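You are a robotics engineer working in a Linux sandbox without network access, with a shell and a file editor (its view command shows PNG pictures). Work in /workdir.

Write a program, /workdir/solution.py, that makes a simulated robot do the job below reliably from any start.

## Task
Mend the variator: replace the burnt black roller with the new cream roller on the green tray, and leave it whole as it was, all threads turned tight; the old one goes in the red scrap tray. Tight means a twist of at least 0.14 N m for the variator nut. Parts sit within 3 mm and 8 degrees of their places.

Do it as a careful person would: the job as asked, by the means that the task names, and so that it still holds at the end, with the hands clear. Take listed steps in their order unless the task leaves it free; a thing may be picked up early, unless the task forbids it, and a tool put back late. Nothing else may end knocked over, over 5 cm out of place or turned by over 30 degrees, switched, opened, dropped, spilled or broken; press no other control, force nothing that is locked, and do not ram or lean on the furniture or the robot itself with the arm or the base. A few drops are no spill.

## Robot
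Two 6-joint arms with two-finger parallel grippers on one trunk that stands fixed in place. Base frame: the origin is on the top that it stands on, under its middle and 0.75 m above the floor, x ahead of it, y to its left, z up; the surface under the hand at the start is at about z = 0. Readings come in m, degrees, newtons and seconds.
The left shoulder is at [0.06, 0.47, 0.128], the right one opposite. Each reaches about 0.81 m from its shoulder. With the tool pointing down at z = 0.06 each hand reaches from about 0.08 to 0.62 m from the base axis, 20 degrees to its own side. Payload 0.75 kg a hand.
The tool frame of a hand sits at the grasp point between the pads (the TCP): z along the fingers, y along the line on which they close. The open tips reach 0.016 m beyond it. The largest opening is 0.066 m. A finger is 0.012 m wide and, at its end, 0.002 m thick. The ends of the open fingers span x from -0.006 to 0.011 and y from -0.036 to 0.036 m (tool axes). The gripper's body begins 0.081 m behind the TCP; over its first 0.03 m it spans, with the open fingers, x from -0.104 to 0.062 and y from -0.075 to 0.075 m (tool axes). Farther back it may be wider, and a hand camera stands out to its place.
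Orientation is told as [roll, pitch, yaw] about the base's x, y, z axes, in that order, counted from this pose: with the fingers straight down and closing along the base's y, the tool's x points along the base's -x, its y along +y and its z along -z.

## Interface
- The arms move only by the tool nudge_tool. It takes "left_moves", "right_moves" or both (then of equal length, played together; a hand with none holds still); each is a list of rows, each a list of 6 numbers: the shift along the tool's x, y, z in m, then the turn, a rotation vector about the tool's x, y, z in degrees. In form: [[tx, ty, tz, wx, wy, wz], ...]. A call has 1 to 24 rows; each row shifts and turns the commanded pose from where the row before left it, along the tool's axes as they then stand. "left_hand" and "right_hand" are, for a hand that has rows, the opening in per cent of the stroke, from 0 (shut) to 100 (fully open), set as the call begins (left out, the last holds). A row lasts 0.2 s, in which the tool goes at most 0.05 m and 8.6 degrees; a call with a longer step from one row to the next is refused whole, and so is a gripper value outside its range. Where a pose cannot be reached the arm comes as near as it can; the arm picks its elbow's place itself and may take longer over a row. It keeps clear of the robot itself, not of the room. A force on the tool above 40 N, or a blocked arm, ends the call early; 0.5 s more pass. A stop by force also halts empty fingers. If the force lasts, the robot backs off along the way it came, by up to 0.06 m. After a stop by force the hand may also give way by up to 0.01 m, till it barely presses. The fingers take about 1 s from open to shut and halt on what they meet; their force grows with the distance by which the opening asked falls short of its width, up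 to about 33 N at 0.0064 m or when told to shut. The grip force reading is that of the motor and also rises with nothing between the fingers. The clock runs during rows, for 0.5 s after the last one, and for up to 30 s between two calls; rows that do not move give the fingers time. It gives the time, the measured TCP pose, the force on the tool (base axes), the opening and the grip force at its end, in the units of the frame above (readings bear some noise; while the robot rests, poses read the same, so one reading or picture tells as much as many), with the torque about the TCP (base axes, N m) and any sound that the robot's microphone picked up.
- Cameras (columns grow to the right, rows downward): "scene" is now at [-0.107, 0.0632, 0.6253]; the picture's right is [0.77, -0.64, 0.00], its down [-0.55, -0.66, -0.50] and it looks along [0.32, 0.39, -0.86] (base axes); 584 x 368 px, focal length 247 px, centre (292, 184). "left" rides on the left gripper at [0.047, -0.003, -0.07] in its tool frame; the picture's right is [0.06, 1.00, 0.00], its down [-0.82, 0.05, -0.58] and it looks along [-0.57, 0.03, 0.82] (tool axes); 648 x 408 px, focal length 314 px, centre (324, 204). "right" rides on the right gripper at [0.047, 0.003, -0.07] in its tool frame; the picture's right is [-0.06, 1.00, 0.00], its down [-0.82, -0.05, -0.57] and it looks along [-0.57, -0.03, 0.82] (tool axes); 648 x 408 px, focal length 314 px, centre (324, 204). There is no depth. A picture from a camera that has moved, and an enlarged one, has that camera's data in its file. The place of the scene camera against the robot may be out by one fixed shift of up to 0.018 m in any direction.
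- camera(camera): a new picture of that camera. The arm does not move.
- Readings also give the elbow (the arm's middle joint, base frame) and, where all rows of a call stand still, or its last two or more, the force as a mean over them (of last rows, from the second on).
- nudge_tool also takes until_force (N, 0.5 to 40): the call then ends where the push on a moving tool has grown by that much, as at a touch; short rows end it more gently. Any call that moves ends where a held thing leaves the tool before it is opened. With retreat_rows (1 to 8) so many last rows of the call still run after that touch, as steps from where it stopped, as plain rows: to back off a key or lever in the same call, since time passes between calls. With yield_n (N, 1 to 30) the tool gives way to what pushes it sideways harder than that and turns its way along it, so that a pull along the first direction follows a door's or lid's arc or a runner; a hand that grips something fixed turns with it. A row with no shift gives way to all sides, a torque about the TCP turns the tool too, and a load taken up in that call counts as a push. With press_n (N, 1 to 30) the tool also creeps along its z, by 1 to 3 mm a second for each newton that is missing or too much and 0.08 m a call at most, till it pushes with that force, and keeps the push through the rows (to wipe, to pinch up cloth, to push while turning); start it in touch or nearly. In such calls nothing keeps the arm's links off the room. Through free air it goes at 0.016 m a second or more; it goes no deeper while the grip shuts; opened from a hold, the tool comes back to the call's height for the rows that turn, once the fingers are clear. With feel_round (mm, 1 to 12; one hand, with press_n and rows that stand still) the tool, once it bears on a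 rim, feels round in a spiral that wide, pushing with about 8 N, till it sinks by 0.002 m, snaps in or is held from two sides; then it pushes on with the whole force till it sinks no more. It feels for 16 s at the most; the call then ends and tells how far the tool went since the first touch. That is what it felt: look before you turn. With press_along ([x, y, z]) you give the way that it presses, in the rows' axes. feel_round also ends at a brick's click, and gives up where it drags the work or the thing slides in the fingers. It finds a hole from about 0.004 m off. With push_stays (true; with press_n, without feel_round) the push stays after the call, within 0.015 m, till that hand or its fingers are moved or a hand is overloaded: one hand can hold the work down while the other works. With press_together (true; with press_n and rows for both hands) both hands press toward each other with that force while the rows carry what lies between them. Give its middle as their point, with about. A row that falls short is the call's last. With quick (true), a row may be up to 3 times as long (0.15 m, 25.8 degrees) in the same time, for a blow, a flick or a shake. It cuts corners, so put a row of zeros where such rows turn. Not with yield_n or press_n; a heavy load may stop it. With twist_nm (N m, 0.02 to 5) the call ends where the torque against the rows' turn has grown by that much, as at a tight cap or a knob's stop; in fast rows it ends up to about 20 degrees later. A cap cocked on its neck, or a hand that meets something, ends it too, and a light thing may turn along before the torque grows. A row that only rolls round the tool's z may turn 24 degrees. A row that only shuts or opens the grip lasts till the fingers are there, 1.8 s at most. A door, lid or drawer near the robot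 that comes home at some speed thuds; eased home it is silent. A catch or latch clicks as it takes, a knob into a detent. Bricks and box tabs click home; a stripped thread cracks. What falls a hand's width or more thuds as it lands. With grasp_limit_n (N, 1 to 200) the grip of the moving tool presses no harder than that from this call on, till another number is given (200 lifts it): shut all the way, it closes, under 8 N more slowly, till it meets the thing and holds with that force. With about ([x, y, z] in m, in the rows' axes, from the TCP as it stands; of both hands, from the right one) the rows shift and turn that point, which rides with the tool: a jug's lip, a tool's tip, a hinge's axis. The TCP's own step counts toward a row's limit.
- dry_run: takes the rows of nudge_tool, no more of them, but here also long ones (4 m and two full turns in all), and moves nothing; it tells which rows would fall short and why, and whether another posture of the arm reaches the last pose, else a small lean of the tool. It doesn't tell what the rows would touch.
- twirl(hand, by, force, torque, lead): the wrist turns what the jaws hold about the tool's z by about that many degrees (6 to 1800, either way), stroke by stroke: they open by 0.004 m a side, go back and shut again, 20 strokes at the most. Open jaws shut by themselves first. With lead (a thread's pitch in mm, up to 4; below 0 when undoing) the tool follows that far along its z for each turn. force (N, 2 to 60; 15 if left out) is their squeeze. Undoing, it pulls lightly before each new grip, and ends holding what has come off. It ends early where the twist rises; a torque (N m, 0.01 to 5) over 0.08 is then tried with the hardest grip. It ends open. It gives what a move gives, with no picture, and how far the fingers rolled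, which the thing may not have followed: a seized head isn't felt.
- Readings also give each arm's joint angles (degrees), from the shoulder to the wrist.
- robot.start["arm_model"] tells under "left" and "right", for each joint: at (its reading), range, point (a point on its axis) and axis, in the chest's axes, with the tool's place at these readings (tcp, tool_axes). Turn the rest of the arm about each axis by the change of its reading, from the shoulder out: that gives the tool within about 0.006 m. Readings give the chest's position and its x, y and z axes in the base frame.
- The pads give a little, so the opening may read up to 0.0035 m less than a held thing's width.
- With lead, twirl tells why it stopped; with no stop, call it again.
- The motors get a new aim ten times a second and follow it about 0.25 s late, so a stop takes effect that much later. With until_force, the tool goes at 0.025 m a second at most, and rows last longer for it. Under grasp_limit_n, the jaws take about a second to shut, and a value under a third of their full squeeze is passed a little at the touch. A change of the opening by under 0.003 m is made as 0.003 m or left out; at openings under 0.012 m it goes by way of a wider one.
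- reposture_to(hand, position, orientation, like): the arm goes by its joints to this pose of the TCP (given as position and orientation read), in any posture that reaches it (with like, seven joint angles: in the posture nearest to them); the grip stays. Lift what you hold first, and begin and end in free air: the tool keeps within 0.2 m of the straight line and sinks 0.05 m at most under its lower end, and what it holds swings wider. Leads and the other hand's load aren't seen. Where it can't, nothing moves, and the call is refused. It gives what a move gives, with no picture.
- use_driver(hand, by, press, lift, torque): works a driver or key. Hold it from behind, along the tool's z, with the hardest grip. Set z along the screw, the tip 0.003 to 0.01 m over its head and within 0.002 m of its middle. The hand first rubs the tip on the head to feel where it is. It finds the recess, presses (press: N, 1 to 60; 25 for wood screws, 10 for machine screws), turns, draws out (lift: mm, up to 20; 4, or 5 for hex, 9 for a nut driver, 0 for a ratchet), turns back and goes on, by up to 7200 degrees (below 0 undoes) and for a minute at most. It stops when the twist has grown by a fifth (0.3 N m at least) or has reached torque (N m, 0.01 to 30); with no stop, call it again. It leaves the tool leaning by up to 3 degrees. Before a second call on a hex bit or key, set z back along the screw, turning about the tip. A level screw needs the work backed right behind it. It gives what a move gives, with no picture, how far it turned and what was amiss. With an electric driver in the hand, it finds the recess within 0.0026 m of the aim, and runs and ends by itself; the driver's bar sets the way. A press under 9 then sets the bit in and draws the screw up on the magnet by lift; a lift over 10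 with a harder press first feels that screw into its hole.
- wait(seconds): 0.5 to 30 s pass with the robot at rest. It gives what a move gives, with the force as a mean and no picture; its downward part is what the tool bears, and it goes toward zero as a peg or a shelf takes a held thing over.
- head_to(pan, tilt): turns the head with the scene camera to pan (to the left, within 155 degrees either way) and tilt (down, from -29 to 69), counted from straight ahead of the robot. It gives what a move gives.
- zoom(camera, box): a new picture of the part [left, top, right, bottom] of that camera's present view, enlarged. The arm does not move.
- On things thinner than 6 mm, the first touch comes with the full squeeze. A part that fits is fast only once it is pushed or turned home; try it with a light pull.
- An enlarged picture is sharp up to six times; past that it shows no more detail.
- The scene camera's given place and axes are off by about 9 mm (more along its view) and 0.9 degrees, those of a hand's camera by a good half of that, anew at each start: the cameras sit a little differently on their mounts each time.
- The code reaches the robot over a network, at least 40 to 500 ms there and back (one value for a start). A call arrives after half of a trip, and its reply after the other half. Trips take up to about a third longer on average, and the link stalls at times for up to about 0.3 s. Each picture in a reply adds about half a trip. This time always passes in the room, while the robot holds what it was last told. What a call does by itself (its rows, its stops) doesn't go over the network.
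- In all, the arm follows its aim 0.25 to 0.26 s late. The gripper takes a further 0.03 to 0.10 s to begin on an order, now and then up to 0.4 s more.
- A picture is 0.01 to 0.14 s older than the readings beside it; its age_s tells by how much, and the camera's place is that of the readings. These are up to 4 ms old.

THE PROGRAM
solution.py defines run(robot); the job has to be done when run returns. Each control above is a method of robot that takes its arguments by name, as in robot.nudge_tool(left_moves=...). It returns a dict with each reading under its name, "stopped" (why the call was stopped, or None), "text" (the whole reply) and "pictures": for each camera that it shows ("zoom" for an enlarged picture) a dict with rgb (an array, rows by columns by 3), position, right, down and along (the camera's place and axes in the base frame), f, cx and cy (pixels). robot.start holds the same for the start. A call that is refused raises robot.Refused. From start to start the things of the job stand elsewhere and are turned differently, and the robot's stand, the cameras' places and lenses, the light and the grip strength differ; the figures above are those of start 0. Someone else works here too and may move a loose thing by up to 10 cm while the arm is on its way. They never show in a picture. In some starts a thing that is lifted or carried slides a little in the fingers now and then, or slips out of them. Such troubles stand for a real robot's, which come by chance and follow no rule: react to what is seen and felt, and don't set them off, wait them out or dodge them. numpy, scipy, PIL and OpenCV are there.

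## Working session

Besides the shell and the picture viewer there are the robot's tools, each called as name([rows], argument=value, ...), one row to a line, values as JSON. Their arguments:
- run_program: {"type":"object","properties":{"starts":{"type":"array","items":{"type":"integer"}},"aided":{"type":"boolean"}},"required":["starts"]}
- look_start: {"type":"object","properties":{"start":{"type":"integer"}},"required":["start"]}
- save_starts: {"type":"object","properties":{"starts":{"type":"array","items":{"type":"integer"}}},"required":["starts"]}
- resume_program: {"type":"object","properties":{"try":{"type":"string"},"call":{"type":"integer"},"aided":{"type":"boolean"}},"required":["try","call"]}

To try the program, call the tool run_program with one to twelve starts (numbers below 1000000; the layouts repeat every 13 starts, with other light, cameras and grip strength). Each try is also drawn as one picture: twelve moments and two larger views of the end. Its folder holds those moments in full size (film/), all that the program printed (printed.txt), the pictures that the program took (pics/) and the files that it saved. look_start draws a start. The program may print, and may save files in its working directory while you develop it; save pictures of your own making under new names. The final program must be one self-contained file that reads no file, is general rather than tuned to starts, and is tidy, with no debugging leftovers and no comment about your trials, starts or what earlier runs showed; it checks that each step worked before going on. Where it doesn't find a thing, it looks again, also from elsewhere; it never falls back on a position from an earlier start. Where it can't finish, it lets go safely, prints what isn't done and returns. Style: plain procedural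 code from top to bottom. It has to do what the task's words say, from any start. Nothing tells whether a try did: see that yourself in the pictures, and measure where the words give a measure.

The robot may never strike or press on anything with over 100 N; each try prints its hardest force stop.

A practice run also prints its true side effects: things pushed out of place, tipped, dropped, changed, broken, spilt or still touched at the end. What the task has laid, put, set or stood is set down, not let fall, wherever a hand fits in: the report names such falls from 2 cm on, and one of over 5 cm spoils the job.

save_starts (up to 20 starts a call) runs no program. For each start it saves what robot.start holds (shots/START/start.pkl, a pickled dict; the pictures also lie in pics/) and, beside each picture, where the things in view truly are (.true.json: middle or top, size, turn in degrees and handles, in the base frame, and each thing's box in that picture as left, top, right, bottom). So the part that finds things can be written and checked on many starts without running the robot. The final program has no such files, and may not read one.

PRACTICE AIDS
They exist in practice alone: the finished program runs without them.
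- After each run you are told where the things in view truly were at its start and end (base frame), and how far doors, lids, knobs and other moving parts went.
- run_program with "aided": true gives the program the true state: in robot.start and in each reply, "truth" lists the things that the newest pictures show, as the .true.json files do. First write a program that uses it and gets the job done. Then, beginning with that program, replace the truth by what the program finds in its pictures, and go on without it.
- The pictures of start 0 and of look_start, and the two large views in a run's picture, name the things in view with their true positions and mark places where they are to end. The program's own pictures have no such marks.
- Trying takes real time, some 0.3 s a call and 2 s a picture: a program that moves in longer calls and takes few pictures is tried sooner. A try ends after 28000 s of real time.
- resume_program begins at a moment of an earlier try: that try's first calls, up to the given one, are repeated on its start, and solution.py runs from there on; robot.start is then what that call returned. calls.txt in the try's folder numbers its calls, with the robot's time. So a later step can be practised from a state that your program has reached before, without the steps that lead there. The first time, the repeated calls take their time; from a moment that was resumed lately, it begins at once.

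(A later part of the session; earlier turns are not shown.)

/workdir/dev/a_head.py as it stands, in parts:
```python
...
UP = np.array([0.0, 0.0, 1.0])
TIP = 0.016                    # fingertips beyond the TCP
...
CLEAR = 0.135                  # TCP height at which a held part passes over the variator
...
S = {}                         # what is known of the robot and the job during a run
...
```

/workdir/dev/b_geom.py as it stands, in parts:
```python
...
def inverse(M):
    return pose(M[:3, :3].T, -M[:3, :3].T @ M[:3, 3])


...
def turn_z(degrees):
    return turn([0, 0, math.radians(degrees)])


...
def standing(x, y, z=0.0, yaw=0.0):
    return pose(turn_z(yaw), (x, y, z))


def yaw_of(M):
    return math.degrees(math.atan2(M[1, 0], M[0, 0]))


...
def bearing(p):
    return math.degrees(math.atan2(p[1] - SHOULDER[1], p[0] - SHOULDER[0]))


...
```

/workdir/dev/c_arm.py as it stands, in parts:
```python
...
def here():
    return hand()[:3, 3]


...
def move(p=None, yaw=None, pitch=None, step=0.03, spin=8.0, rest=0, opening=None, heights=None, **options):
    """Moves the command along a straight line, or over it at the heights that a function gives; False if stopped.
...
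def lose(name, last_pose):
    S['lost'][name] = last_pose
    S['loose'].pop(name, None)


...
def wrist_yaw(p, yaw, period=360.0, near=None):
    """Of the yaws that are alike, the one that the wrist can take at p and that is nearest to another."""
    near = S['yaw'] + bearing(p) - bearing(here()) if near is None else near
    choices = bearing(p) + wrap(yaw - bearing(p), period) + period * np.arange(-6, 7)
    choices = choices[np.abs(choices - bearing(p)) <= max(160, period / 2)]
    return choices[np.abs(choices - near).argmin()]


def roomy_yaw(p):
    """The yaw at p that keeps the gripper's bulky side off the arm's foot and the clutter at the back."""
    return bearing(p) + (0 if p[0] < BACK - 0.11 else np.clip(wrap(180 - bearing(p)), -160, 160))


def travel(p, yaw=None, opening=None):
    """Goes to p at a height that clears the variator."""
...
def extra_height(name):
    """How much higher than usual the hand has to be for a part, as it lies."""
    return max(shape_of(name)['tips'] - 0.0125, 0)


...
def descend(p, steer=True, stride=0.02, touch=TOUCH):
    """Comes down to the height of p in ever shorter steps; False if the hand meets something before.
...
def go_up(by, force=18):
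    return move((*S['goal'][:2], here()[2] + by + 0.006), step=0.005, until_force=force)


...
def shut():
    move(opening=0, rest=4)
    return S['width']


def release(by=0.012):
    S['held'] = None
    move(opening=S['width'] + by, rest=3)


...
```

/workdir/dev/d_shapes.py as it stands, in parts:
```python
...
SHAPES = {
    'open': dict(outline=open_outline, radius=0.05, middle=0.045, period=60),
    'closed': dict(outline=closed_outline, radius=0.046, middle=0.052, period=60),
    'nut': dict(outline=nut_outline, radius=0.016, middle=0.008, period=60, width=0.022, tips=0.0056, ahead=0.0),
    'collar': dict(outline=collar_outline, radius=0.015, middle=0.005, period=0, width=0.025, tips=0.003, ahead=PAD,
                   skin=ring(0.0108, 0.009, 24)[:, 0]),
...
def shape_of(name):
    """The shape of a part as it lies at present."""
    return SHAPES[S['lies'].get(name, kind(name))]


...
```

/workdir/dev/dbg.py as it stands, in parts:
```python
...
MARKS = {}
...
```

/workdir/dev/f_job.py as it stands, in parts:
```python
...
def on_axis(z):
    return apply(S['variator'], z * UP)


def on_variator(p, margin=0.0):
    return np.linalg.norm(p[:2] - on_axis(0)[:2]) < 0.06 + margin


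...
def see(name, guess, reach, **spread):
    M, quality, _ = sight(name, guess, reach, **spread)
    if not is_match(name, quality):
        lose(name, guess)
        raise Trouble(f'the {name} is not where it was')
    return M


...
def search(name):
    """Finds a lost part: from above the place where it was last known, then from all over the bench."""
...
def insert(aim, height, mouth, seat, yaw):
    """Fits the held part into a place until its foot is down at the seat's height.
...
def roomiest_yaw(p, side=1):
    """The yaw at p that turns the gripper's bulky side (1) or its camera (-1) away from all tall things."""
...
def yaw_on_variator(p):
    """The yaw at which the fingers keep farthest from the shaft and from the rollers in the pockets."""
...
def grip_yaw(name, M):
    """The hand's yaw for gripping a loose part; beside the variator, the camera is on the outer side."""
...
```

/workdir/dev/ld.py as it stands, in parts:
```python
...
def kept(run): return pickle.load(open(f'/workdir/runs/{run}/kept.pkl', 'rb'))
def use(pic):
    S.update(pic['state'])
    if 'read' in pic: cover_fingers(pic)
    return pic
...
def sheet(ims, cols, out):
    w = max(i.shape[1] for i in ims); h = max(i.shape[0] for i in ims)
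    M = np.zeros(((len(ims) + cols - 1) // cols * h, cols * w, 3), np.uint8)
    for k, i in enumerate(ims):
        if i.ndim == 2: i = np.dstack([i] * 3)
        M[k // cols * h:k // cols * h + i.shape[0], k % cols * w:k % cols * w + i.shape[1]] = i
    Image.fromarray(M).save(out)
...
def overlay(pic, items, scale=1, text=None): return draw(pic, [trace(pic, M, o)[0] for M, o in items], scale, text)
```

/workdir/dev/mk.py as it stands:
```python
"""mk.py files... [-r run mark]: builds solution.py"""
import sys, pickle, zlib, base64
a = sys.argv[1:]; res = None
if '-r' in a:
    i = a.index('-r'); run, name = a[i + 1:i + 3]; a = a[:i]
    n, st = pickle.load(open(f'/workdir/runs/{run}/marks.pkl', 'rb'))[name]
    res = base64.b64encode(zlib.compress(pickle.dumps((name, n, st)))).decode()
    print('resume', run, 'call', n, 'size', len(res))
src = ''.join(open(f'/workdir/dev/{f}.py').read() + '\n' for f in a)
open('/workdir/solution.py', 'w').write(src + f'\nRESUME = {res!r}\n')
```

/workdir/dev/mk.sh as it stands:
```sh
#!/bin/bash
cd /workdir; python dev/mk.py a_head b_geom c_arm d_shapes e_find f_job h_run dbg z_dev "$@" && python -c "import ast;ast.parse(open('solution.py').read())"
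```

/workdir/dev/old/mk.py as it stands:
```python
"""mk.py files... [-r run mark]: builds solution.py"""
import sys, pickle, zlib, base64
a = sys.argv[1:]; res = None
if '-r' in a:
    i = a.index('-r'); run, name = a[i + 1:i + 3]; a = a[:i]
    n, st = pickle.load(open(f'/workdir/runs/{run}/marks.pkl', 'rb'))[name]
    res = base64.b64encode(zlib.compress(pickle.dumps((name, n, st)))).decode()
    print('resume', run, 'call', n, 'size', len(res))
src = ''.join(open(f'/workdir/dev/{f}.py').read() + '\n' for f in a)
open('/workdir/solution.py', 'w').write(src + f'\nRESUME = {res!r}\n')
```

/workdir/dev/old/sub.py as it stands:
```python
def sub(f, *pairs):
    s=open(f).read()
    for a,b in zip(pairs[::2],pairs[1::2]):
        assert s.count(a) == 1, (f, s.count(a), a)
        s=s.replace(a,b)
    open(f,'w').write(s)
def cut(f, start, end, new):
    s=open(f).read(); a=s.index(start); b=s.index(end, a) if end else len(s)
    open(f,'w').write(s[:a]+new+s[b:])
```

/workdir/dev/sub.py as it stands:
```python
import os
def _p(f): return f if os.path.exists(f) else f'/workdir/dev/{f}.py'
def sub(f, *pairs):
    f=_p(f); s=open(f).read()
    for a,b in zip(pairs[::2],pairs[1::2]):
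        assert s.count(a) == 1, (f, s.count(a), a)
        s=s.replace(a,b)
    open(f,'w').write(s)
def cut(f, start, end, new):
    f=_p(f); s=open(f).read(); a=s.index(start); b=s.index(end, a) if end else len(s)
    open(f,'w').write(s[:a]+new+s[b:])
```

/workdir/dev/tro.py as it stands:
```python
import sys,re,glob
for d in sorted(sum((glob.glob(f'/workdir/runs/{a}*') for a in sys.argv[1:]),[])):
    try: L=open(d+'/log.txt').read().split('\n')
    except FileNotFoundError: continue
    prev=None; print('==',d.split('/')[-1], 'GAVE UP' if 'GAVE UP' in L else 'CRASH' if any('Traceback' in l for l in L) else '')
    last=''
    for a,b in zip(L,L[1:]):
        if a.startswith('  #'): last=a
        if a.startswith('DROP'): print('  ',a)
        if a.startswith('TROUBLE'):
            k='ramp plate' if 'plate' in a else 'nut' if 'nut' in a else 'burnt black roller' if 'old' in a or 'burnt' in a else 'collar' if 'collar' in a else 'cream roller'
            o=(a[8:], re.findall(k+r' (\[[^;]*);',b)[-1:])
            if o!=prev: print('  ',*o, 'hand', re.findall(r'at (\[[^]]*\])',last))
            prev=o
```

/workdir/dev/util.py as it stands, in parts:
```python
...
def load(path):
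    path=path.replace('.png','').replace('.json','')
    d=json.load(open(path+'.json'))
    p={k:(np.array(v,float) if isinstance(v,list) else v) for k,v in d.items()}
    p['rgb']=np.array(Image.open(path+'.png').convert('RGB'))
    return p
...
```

```bash
cd /workdir && cat > /tmp/ed.py <<'EOF'
import sys; sys.path.insert(0,'/workdir/dev')
from sub import sub, cut
cut('f_job', 'def grip_yaw(name, M):', 'def pick_up', '''def grip_yaw(name, M):
    """The hand's yaw for gripping a loose part."""
    shape, p = shape_of(name), M[:3, 3]
    yaw = roomiest_yaw(p) if 'tilt' in shape else roomy_yaw(p)
    if on_variator(p) and not on_variator(p, -0.045):
        yaw = yaw_on_variator(p)
    if shape['period'] > 60:
        return np.clip(wrist_yaw(p, yaw_of(M), shape['period'], yaw), bearing(p) - 165, bearing(p) + 165)
    return wrist_yaw(p, yaw_of(M) + 90, 60, yaw) if shape is SHAPES['nut'] else yaw


def pull_clear(name):
    """Draws a small part that lies right beside the variator away from it, with the fingers along the rim."""
    M = S['loose'][name]
    away = turn_z(math.degrees(math.atan2(*(M[:3, 3] - on_axis(0))[1::-1])))
    travel((*M[:2, 3], 0.075), wrist_yaw(M[:3, 3], yaw_of(away), 180, bearing(M[:3, 3])), 0.036)
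    M = see(name, M, 0.01, rise=0.006)
    lose(name, M)
    descend(M[:3, 3] + 0.002 * away[:, 0] + (TIP + 0.005) * UP)
    if here()[2] < M[2, 3] + TIP + 0.011 and shut() > 0.005:
        move(S['goal'] + 0.05 * away[:, 0], step=0.005, until_force=15)
        lose(name, standing(*here()[:2], 0, yaw_of(M)))
    release()
    go_up(0.07)
    search(name)


''')
sub('f_job', """    if name != 'plate' and on_variator(M[:3, 3], 0.04):
        pitch = 0
    if pitch:
""", """    pitch, spare = (0, 0.006) if over and name != 'plate' else (pitch, 0.012)
    if pitch:
""", """    spare = 0.006 if over and name != 'plate' else 0.012
""", "",
"travel((*M[:2, 3], CLEAR + 0.01 + extra_height(name)), grip_yaw(name, M))", "travel((*M[:2, 3], CLEAR + 0.01 + extra_height(name)), grip_yaw(name, M))")
sub('h_run', """        search(name)
""", """        search(name)
        p = S['loose'][name][:3, 3]
        if name != 'plate' and on_variator(p, 0.04) and not on_variator(p):
            pull_clear(name)
""")
EOF
python /tmp/ed.py; dev/mk.sh -r 045_start88 'take off the nut!0'
```

```text
resume 045_start88 call 107 size 235168
```

resume_program(try="045_start88", call=107, aided=true)

```text
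start 88: the program ran to its end; ended at 945 s after 518 calls; force stops 0; side effects: none; picture: runs/053_start88/film.png
truly, at the start (base frame, m): variator pulley on its stand middle [0.18, 0.317, 0.045], turned -77.0 degrees; cream roller middle [0.208, 0.111, 0.014], turned -165.0 degrees; ramp plate middle [0.18, 0.317, 0.057], turned -77.0 degrees; variator nut middle [0.18, 0.317, 0.08], turned -77.0 degrees; scrap top [0.325, 0.141, 0.004], turned 177.0 degrees; clutch pressure plate middle [0.49, -0.328, 0.017], turned -80.0 degrees; cardboard scrap middle [0.53, -0.541, 0.001], turned -90.0 degrees; blue flat screwdriver middle [0.545, -0.361, 0.009], turned 93.0 degrees; worn brake shoe middle [0.475, -0.31, 0.013], turned 38.0 degrees; emery stick middle [0.394, -0.27, 0.003], turned 8.0 degrees; gear lever middle [0.629, -0.365, 0.026], turned -88.0 degrees; primary gear middle [0.666, -0.446, 0.059], turned -12.0 degrees; starter motor middle [0.661, -0.363, 0.036], turned -117.0 degrees; green wire middle [0.461, 0.581, 0.078]; clutch plate middle [0.618, -0.29, 0.039], turned -72.0 degrees; float bowl middle [0.425, -0.187, 0.018], turned -120.0 degrees
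truly, at the end (base frame, m): variator pulley on its stand middle [0.18, 0.317, 0.045], turned -77.0 degrees; ramp plate middle [0.18, 0.317, 0.057], turned -77.0 degrees; variator nut middle [0.18, 0.317, 0.08], turned 143.0 degrees; burnt black roller middle [0.321, 0.139, 0.014], turned 0.0 degrees; scrap top [0.325, 0.141, 0.004], turned 177.0 degrees; clutch pressure plate middle [0.49, -0.328, 0.017], turned -80.0 degrees; cardboard scrap middle [0.53, -0.541, 0.001], turned -90.0 degrees; blue flat screwdriver middle [0.545, -0.361, 0.009], turned 93.0 degrees; worn brake shoe middle [0.475, -0.31, 0.013], turned 38.0 degrees; emery stick middle [0.394, -0.27, 0.003], turned 8.0 degrees; gear lever middle [0.629, -0.365, 0.026], turned -88.0 degrees; primary gear middle [0.666, -0.446, 0.059], turned -12.0 degrees; green wire middle [0.461, 0.581, 0.078]; starter motor middle [0.661, -0.363, 0.036], turned -117.0 degrees; clutch plate middle [0.618, -0.29, 0.039], turned -72.0 degrees; float bowl middle [0.425, -0.187, 0.018], turned -120.0 degrees
truly, parts that move: choke lever turns from 0 (shut) to 45 (open) degrees: -0 at the start, -0 to -0 on the way, -0 at the end; fuel tap lever turns from 0 (shut) to 90 (open) degrees: 0 at the start, 0 to 0 on the way, 0 at the end
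DONE
```

```bash
cd /workdir && python dev/tro.py 053; dev/L 053_start88 200 | grep -v CANDIDATE | grep -v "^PIC" | grep -v "^FIT.*q 0.[0-3]" | sed 's/cream roller[^;]*; //g' | sed -n 10,50p; dev/L 053_start88 200 "" | grep -E "FOUND|MARK|TROUBLE" | head
```

```text
== 053_start88 
MATCH nut nut upside down [213.8,247.2,-1.6] y0 margin 0.21
#127 t=213.8 at [212.7,249.1,139.6] sl [1.1,-1.9,5.4] y-100.4/-0.0 l1.2 F [2.8,-2.4,0.1] Tz 0.01 w 0.066 0.0
FIT nut [214.8,249.4,0.9] off [1.0,2.2,2.5] y-0.0 l3.0 q 0.62
FOUND nut nut upside down [214.7,248.9,0.9] y-0 margin 0.12
TRUTH pulley [180.0,317.0,45.0] -77.0 0; ramp plate [180.0,317.0,57.0] -77.0 0; spacer collar [180.0,317.0,69.0] -77.0 0; nut [215.0,249.0,7.0] 110.0 180;
#129 t=216.4 at [213.1,249.7,133.0] sl [1.6,-0.8,2.0] y-62.9/-0.3 l0.6 F [0.3,0.0,1.5] Tz -0.04 w 0.036 0.0
#130 t=217.6 at [213.7,249.9,74.9] sl [1.0,-1.0,0.1] y-62.9/-0.2 l0.3 F [-0.2,-0.5,1.1] Tz 0.0 w 0.036 0.1
FIT nut [214.3,248.8,0.3] off [-0.4,-0.1,-0.6] y-0.0 l0.4 q 0.50
#132 t=220.1 at [215.4,247.9,54.7] sl [0.2,-0.9,0.3] y-62.9/-0.1 l0.3 F [0.2,-0.9,0.2] Tz -0.04 w 0.036 0.1
#133 t=221.7 at [215.3,248.2,37.3] sl [0.2,-1.8,1.0] y-62.9/-0.1 l0.3 F [1.1,0.0,1.8] Tz -0.04 w 0.036 0.1
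#134 t=223.0 at [215.7,246.9,28.9] sl [-0.3,-1.3,1.3] y-62.9/-0.1 l0.3 F [0.1,-0.6,1.9] Tz -0.03 w 0.036 0.1
#135 t=224.0 at [215.3,247.1,25.3] sl [-0.3,-1.4,1.1] y-62.9/-0.1 l0.4 F [-0.4,0.2,2.4] Tz 0.01 w 0.036 0.1
#136 t=225.1 at [215.1,247.3,23.5] sl [-0.1,-1.7,0.9] y-62.9/-0.1 l0.4 F [-0.1,-0.7,2.1] Tz 0.02 w 0.036 0.1
#137 t=226.2 at [215.0,246.6,21.6] sl [0.0,-1.2,0.8] y-62.9/-0.1 l0.5 F [-0.8,-0.8,2.1] Tz -0.03 w 0.036 0.0
#138 t=228.2 at [214.8,246.7,21.3] sl [0.2,-1.3,1.1] y-62.9/-0.1 l0.4 F [1.0,-0.5,6.5] Tz -0.05 w 0.0256 33.2
#139 t=231.1 at [236.4,206.0,21.1] sl [1.4,-5.1,1.3] y-62.9/-0.2 l0.4 F [-2.3,5.6,9.2] Tz -0.01 w 0.0256 32.9
#140 t=234.2 at [236.4,205.9,21.1] sl [1.4,-5.0,1.3] y-62.9/-0.4 l0.4 F [0.1,-0.5,1.1] Tz -0.04 w 0.0376 0.0
#141 t=238.0 at [233.2,205.6,85.7] sl [4.6,-4.7,11.4] y-62.9/0.1 l1.8 F [0.2,-0.6,-2.4] Tz -0.01 w 0.0376 0.0
#142 t=239.3 at [233.8,204.4,123.0] sl [4.0,-3.5,12.0] y-62.9/0.1 l1.8 F [0.4,-0.4,-2.6] Tz -0.01 w 0.0376 0.0
#143 t=240.9 at [234.6,204.6,125.6] sl [3.2,-3.7,9.4] y-116.5/0.0 l1.9 F [-1.3,0.4,-3.2] Tz -0.01 w 0.0376 0.2
#144 t=242.6 at [234.1,208.4,169.7] sl [2.3,-2.4,10.3] y-146.2/0.3 l1.6 F [-0.1,-0.4,-2.6] Tz 0.06 w 0.0657 0.1
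FIT nut [235.9,207.5,1.1] off [1.8,1.1,1.1] y-0.0 l2.9 q 0.69
FIT nut [254.7,120.4,-2.2] off [-1.4,-4.0,-2.2] y12.9 l0.5 q 0.57
MATCH nut nut upside down [235.7,207.0,1.1] y-0 margin 0.19
#158 t=261.6 at [234.9,209.0,144.8] sl [0.8,-2.0,0.2] y-101.3/-0.4 l0.3 F [-0.2,0.0,1.1] Tz -0.02 w 0.0657 0.1
FIT nut [235.5,208.6,3.4] off [-0.2,1.6,2.3] y-0.0 l1.8 q 0.64
FOUND nut nut upside down [235.7,208.4,3.3] y-0 margin 0.14
TRUTH pulley [180.0,317.0,45.0] -77.0 0; ramp plate [180.0,317.0,57.0] -77.0 0; spacer collar [180.0,317.0,69.0] -77.0 0; nut [236.0,208.0,7.0] 109.0 180;
#160 t=263.7 at [234.7,210.3,75.4] sl [1.0,-1.9,-0.4] y-101.1/-0.3 l0.2 F [0.5,-0.7,1.4] Tz 0.03 w 0.0376 0.0
FIT nut [235.9,208.8,2.8] off [0.2,0.4,-0.6] y-0.0 l0.4 q 0.62
#162 t=266.1 at [230.4,205.3,68.4] sl [3.9,-4.4,3.2] y-101.1/-0.6 l30.1 F [-1.3,2.4,0.3] Tz 0.01 w 0.0376 0.1
FIT nut [235.4,207.0,0.0] off [-0.5,-1.7,-2.7] y-0.0 l0.1 q 0.64
#164 t=268.2 at [232.9,200.5,36.1] sl [0.9,-1.3,0.8] y-101.3/-0.4 l30.2 F [0.8,-0.9,1.3] Tz 0.03 w 0.0376 0.0
FIT nut [235.8,207.3,-1.9] off [0.4,0.3,-1.9] y-0.0 l0.0 q 0.57
#166 t=270.1 at [233.1,199.3,26.7] sl [1.6,-0.8,0.6] y-101.3/-0.4 l30.2 F [-1.0,-1.2,1.7] Tz 0.02 w 0.0376 0.1
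#167 t=271.2 at [233.3,198.8,21.3] sl [2.1,-0.2,1.1] y-101.3/-0.4 l30.2 F [1.0,-0.6,1.9] Tz 0.05 w 0.0376 0.1
#168 t=272.2 at [233.4,199.5,19.6] sl [2.5,-0.4,0.6] y-101.3/-0.5 l30.1 F [-0.4,-0.9,1.9] Tz 0.07 w 0.0376 0.1
#169 t=273.3 at [233.7,199.8,17.3] sl [2.8,-0.7,0.9] y-101.3/-0.6 l30.3 F [-0.2,-0.2,1.2] Tz 0.03 w 0.0376 0.0
#170 t=275.5 at [234.3,199.8,16.9] sl [2.2,-0.7,1.3] y-101.3/-0.4 l30.3 F [-0.2,-1.0,4.9] Tz 0.01 w 0.0253 33.1
TRUTH pulley [180.0,317.0,45.0] -77.0 0; ramp plate [180.0,317.0,57.0] -77.0 0; spacer collar [180.0,317.0,69.0] -77.0 0; nut [236.0,208.0,7.0] 109.0 180;
#171 t=277.8 at [232.8,205.0,38.6] sl [3.7,-5.9,11.2] y-101.3/-0.9 l31.7 F [-0.3,0.8,-3.8] Tz -0.03 w 0.0253 33.3
MARK take off the nut 108
FOUND nut nut upside down [214.7,248.9,0.9] y-0 margin 0.12
FOUND nut nut upside down [235.7,208.4,3.3] y-0 margin 0.14
FOUND nut nut on its side [50.5,194.3,-2.6] y-0 margin 0.07
FOUND nut nut [40.2,188.4,-1.5] y2 margin 0.28
MARK take off the collar 291
MARK take off the ramp plate 319
MARK put the burnt roller in the scrap tray 345
MARK fit the new roller 382
MARK put on the ramp plate 424
```

```bash
cd /workdir && dev/mk.sh -r 045_start90 'take off the nut!0'
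```

```text
resume 045_start90 call 110 size 171672
```

resume_program(try="045_start90", call=110, aided=true)

```text
start 90: the program ran to its end; ended at 666 s after 444 calls; force stops 0; side effects: none; picture: runs/054_start90/film.png
truly, at the start (base frame, m): variator pulley on its stand middle [0.208, 0.314, 0.045], turned -40.0 degrees; cream roller middle [0.219, 0.117, 0.014], turned -151.0 degrees; ramp plate middle [0.208, 0.314, 0.057], turned -40.0 degrees; variator nut middle [0.208, 0.314, 0.08], turned -40.0 degrees; scrap top [0.357, 0.148, 0.004], turned -80.0 degrees; clutch pressure plate middle [0.49, -0.328, 0.017], turned -80.0 degrees; cardboard scrap middle [0.53, -0.541, 0.001], turned -90.0 degrees; blue flat screwdriver middle [0.545, -0.361, 0.009], turned 93.0 degrees; worn brake shoe middle [0.475, -0.31, 0.013], turned 38.0 degrees; green wire middle [0.461, 0.581, 0.078]; emery stick middle [0.394, -0.27, 0.003], turned 8.0 degrees; gear lever middle [0.629, -0.365, 0.026], turned -88.0 degrees; primary gear middle [0.666, -0.446, 0.059], turned -12.0 degrees; starter motor middle [0.661, -0.363, 0.036], turned -117.0 degrees; clutch plate middle [0.618, -0.29, 0.039], turned -72.0 degrees; float bowl middle [0.425, -0.187, 0.018], turned -120.0 degrees
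truly, at the end (base frame, m): variator pulley on its stand middle [0.207, 0.314, 0.045], turned -40.0 degrees; ramp plate middle [0.207, 0.314, 0.057], turned -41.0 degrees; variator nut middle [0.207, 0.314, 0.08], turned -38.0 degrees; burnt black roller middle [0.351, 0.148, 0.014], turned -2.0 degrees; scrap top [0.357, 0.148, 0.004], turned -80.0 degrees; clutch pressure plate middle [0.49, -0.328, 0.017], turned -80.0 degrees; cardboard scrap middle [0.53, -0.541, 0.001], turned -90.0 degrees; blue flat screwdriver middle [0.545, -0.361, 0.009], turned 93.0 degrees; worn brake shoe middle [0.475, -0.31, 0.013], turned 38.0 degrees; green wire middle [0.461, 0.581, 0.078]; emery stick middle [0.394, -0.27, 0.003], turned 8.0 degrees; gear lever middle [0.629, -0.365, 0.026], turned -88.0 degrees; primary gear middle [0.666, -0.446, 0.059], turned -12.0 degrees; starter motor middle [0.661, -0.363, 0.036], turned -117.0 degrees; clutch plate middle [0.618, -0.29, 0.039], turned -72.0 degrees; float bowl middle [0.425, -0.187, 0.018], turned -120.0 degrees
truly, parts that move: choke lever turns from 0 (shut) to 45 (open) degrees: -0 at the start, -0 to -0 on the way, -0 at the end; fuel tap lever turns from 0 (shut) to 90 (open) degrees: 0 at the start, 0 to 0 on the way, 0 at the end
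DONE
```

```bash
cd /workdir && python dev/tro.py 054; dev/L 054_start90 200 "" | grep -E "FOUND|MARK|TROUBLE" | head -12; dev/mk.sh -r 045_start93 'take off the nut!0'
```

```text
== 054_start90 
MARK take off the nut 111
FOUND nut nut on its side [205.3,342.9,51.7] y90 margin 0.03
FOUND nut nut [35.1,174.3,0.6] y-1 margin 0.21
MARK take off the collar 215
MARK take off the ramp plate 242
MARK put the burnt roller in the scrap tray 268
MARK fit the new roller 306
MARK put on the ramp plate 349
MARK put on the collar 391
MARK screw on the nut 426
MARK check the scrap tray 545
MARK back off 551
resume 045_start93 call 105 size 179508
```

resume_program(try="045_start93", call=105, aided=true)

```text
start 93: the program ran to its end; ended at 773 s after 483 calls; force stops 0; side effects: none; picture: runs/055_start93/film.png
truly, at the start (base frame, m): variator pulley on its stand middle [0.29, 0.28, 0.045], turned -89.0 degrees; cream roller middle [0.208, 0.126, 0.014], turned -155.0 degrees; ramp plate middle [0.29, 0.28, 0.057], turned -89.0 degrees; variator nut middle [0.29, 0.28, 0.08], turned -89.0 degrees; scrap top [0.351, 0.14, 0.004], turned 97.0 degrees; green wire middle [0.461, 0.581, 0.078]; clutch pressure plate middle [0.49, -0.328, 0.017], turned -80.0 degrees; cardboard scrap middle [0.53, -0.541, 0.001], turned -90.0 degrees; blue flat screwdriver middle [0.545, -0.361, 0.009], turned 93.0 degrees; worn brake shoe middle [0.475, -0.31, 0.013], turned 38.0 degrees; emery stick middle [0.394, -0.27, 0.003], turned 8.0 degrees; gear lever middle [0.629, -0.365, 0.026], turned -88.0 degrees; primary gear middle [0.666, -0.446, 0.059], turned -12.0 degrees; starter motor middle [0.661, -0.363, 0.036], turned -117.0 degrees; clutch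 plate middle [0.618, -0.29, 0.039], turned -72.0 degrees; float bowl middle [0.425, -0.187, 0.018], turned -120.0 degrees
truly, at the end (base frame, m): variator pulley on its stand middle [0.29, 0.28, 0.045], turned -89.0 degrees; cream roller middle [0.32, 0.298, 0.04], turned 31.0 degrees; ramp plate middle [0.29, 0.28, 0.057], turned -89.0 degrees; spacer collar middle [0.29, 0.28, 0.069], turned -91.0 degrees; variator nut middle [0.29, 0.28, 0.08], turned 30.0 degrees; burnt black roller middle [0.345, 0.14, 0.014], turned 1.0 degrees; scrap top [0.351, 0.14, 0.004], turned 97.0 degrees; green wire middle [0.461, 0.581, 0.078]; clutch pressure plate middle [0.49, -0.328, 0.017], turned -80.0 degrees; cardboard scrap middle [0.53, -0.541, 0.001], turned -90.0 degrees; blue flat screwdriver middle [0.545, -0.361, 0.009], turned 93.0 degrees; worn brake shoe middle [0.475, -0.31, 0.013], turned 38.0 degrees; emery stick middle [0.394, -0.27, 0.003], turned 8.0 degrees; gear lever middle [0.629, -0.365, 0.026], turned -88.0 degrees; primary gear middle [0.666, -0.446, 0.059], turned -12.0 degrees; starter motor middle [0.661, -0.363, 0.036], turned -117.0 degrees
truly, parts that move: choke lever turns from 0 (shut) to 45 (open) degrees: -0 at the start, -0 to -0 on the way, -0 at the end; fuel tap lever turns from 0 (shut) to 90 (open) degrees: 0 at the start, 0 to 0 on the way, 0 at the end
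DONE
```

```bash
cd /workdir && python dev/tro.py 055; dev/L 055_start93 200 "" | grep -E "FOUND|MARK|TROUBLE" | head -12
```

```text
== 055_start93 
MARK take off the nut 106
FOUND nut nut upside down [195.1,260.0,0.4] y-0 margin 0.14
FOUND nut nut on its side [52.0,201.2,-2.8] y-0 margin 0.04
FOUND nut nut [40.0,197.4,-2.5] y3 margin 0.12
MARK take off the collar 250
MARK take off the ramp plate 275
MARK put the burnt roller in the scrap tray 302
MARK fit the new roller 341
MARK put on the ramp plate 384
MARK put on the collar 426
MARK screw on the nut 459
MARK check the scrap tray 579
```

```bash
cd /workdir && cp dev/*.py /tmp/ 2>/dev/null; mkdir -p dev/old/v55 && cp dev/{a_head,b_geom,c_arm,d_shapes,e_find,f_job,h_run,i_final}.py dev/old/v55/; cat dev/ld.py; cat > /tmp/v.py <<'EOF'
exec(open('/workdir/dev/ld.py').read())
S['nut sizes']=[0.987]
ims=[]
for run in ('050_start85','051_start87','053_start88','054_start90','055_start93'):
    K=kept(run); F=pickle.load(open(f'/workdir/runs/{run}/fits.pkl','rb'))
    fs=[f for f in F if f.get('way') in('nut on its side','nut on a corner') and f['q']>0.4]
    print(run,[(f['pic'],f['way'][7:],round(f['q'],2)) for f in fs])
    for f in fs[-4:-2]:
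        p=use(K[f['pic']]); sh=SHAPES[f['way']]
        ims.append(overlay(p,[(f['M'],sh['outline'](inverse(f['M'])[:3,3]))],0.75,'%d %s %.2f'%(f['pic'],f.get('way',''),f['q'])))
sheet(ims[:9],3,'/tmp/s.png')
EOF
python /tmp/v.py
```

```text
"""loads the final-program parts into this namespace for offline use"""
import pickle, json, sys, time
for _f in ('a_head', 'b_geom', 'c_arm', 'd_shapes', 'e_find'):
    try: exec(open(f'/workdir/dev/{_f}.py').read())
    except FileNotFoundError: pass
from PIL import Image
def log(r): pass
def say(*a): pass
def keep(p): pass
def fitted(*a): pass
def mm(v): return np.round(np.asarray(v) * 1000, 1).tolist()
def start(n): return pickle.load(open(f'/workdir/shots/{n}/start.pkl', 'rb'))
def true(n, cam='scene'): return {t['name']: t for t in json.load(open(f'/workdir/shots/{n}/pics/000_{cam}.true.json'))['things']}
def kept(run): return pickle.load(open(f'/workdir/runs/{run}/kept.pkl', 'rb'))
def use(pic):
    S.update(pic['state'])
    if 'read' in pic: cover_fingers(pic)
    return pic
def tr(pic, name): return [t for t in pic['truth'] if t['name'] == name]
def sheet(ims, cols, out):
    w = max(i.shape[1] for i in ims); h = max(i.shape[0] for i in ims)
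    M = np.zeros(((len(ims) + cols - 1) // cols * h, cols * w, 3), np.uint8)
    for k, i in enumerate(ims):
        if i.ndim == 2: i = np.dstack([i] * 3)
        M[k // cols * h:k // cols * h + i.shape[0], k % cols * w:k % cols * w + i.shape[1]] = i
    Image.fromarray(M).save(out)
def draw(pic, uvs, scale=1, text=None):
    im = cv2.resize(np.ascontiguousarray(pic['rgb']), None, fx=scale, fy=scale, interpolation=cv2.INTER_AREA if scale < 1 else cv2.INTER_CUBIC)
    for uv, col in zip(uvs, [(0, 255, 0), (255, 255, 0), (255, 0, 255), (0, 255, 255)] * 9):
        for u, v in uv:
            if abs(u) < 5000 and abs(v) < 5000: cv2.circle(im, (int(round(u * scale * 16 - 8)), int(round(v * scale * 16 - 8))), 12, col, -1, cv2.LINE_AA, 4)
    if text: cv2.putText(im, text, (2, 12), 0, 0.45, (255, 255, 0), 1, cv2.LINE_AA)
    return im
def overlay(pic, items, scale=1, text=None): return draw(pic, [trace(pic, M, o)[0] for M, o in items], scale, text)
050_start85 [(33, 'its side', 0.51), (60, 'its side', 0.55), (61, 'its side', 0.45), (62, 'its side', 0.5), (88, 'its side', 0.54), (90, 'its side', 0.47), (105, 'its side', 0.41), (123, 'its side', 0.65), (128, 'its side', 0.54), (129, 'its side', 0.51), (130, 'its side', 0.56), (131, 'its side', 0.48)]
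051_start87 [(8, 'its side', 0.49), (42, 'its side', 0.68), (44, 'a corner', 0.48), (47, 'its side', 0.53), (48, 'its side', 0.49), (49, 'its side', 0.59), (50, 'its side', 0.48)]
053_start88 [(12, 'a corner', 0.44), (24, 'its side', 0.57), (41, 'its side', 0.59), (45, 'its side', 0.55), (46, 'its side', 0.51), (47, 'its side', 0.54), (48, 'its side', 0.54)]
054_start90 [(8, 'its side', 0.73), (13, 'its side', 0.51), (14, 'its side', 0.48), (15, 'its side', 0.41), (16, 'its side', 0.44)]
055_start93 [(24, 'its side', 0.7), (30, 'its side', 0.52), (31, 'its side', 0.54), (32, 'its side', 0.54), (33, 'its side', 0.42)]
```

View /tmp/s.png

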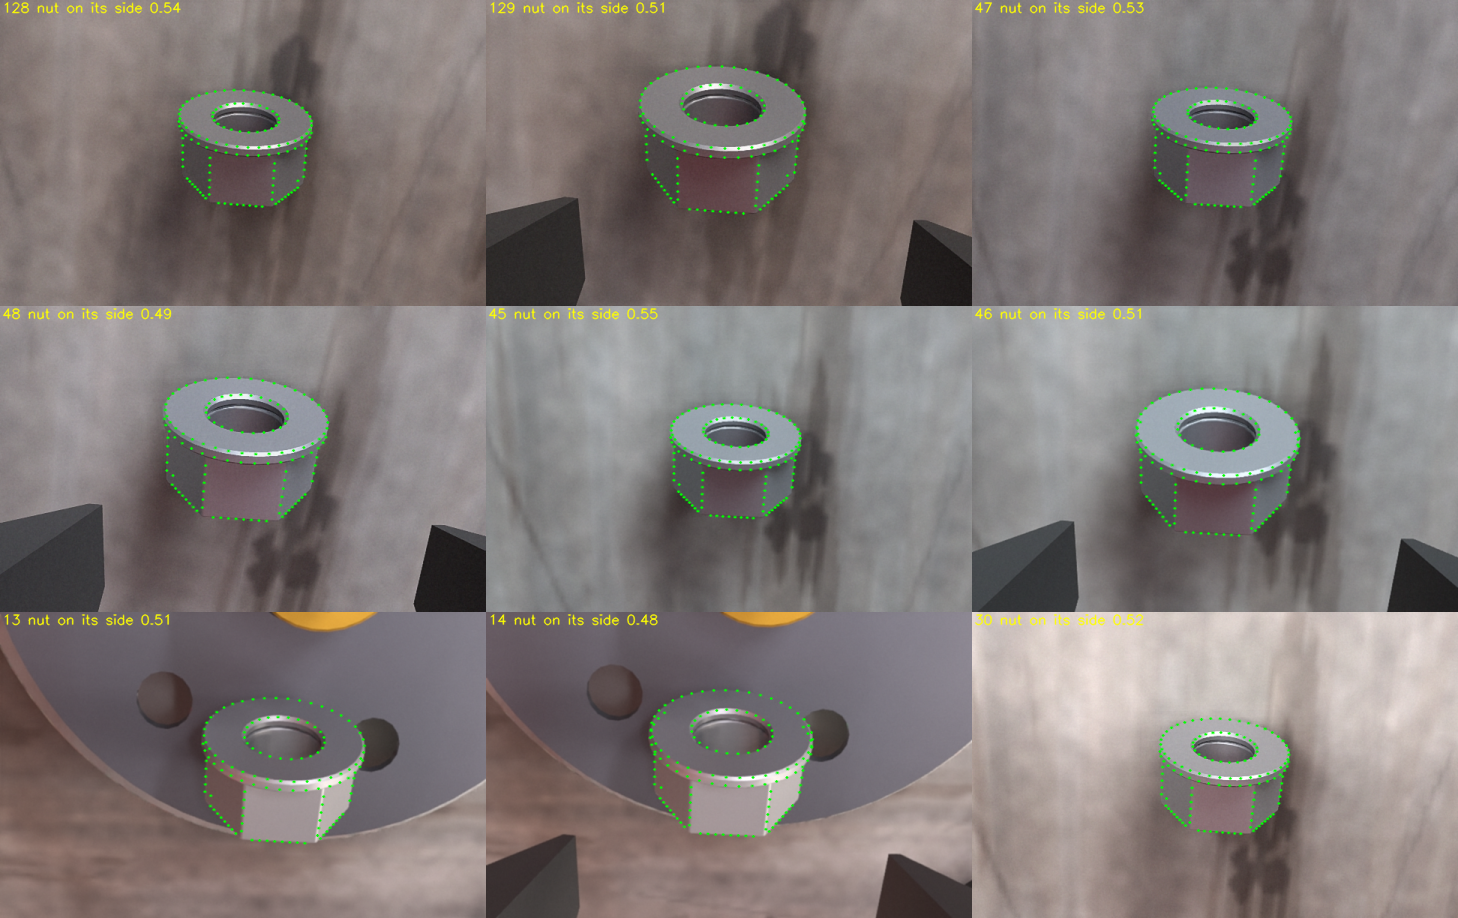

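```bash
cd /workdir && python - <<'EOF'
import sys; sys.path.insert(0,'/workdir/dev')
from sub import sub
sub('d_shapes', "pitch=10, tilt=50, lean=3.0, sure=0.48)", "pitch=10, tilt=50, lean=3.0, sure=0.43)")
sub('x10', "{'nut': 0.4, 'collar': 0.4, 'plate': 1.0, 'old roller': 0.15, 'new roller': 0.15}", "{'nut': 0.25, 'collar': 0.25, 'plate': 0.45, 'old roller': 0.25, 'new roller': 0.3}",
 "rng.uniform(1.0, 8)", "rng.uniform(1.0, 14)", "key = (name, list(MARKS)[-1])", "key = (name, list(MARKS)[-1].split('!')[0])")
EOF
python dev/mk.py a_head b_geom c_arm d_shapes e_find f_job h_run dbg z_dev x10
```

```text
(no output)
```

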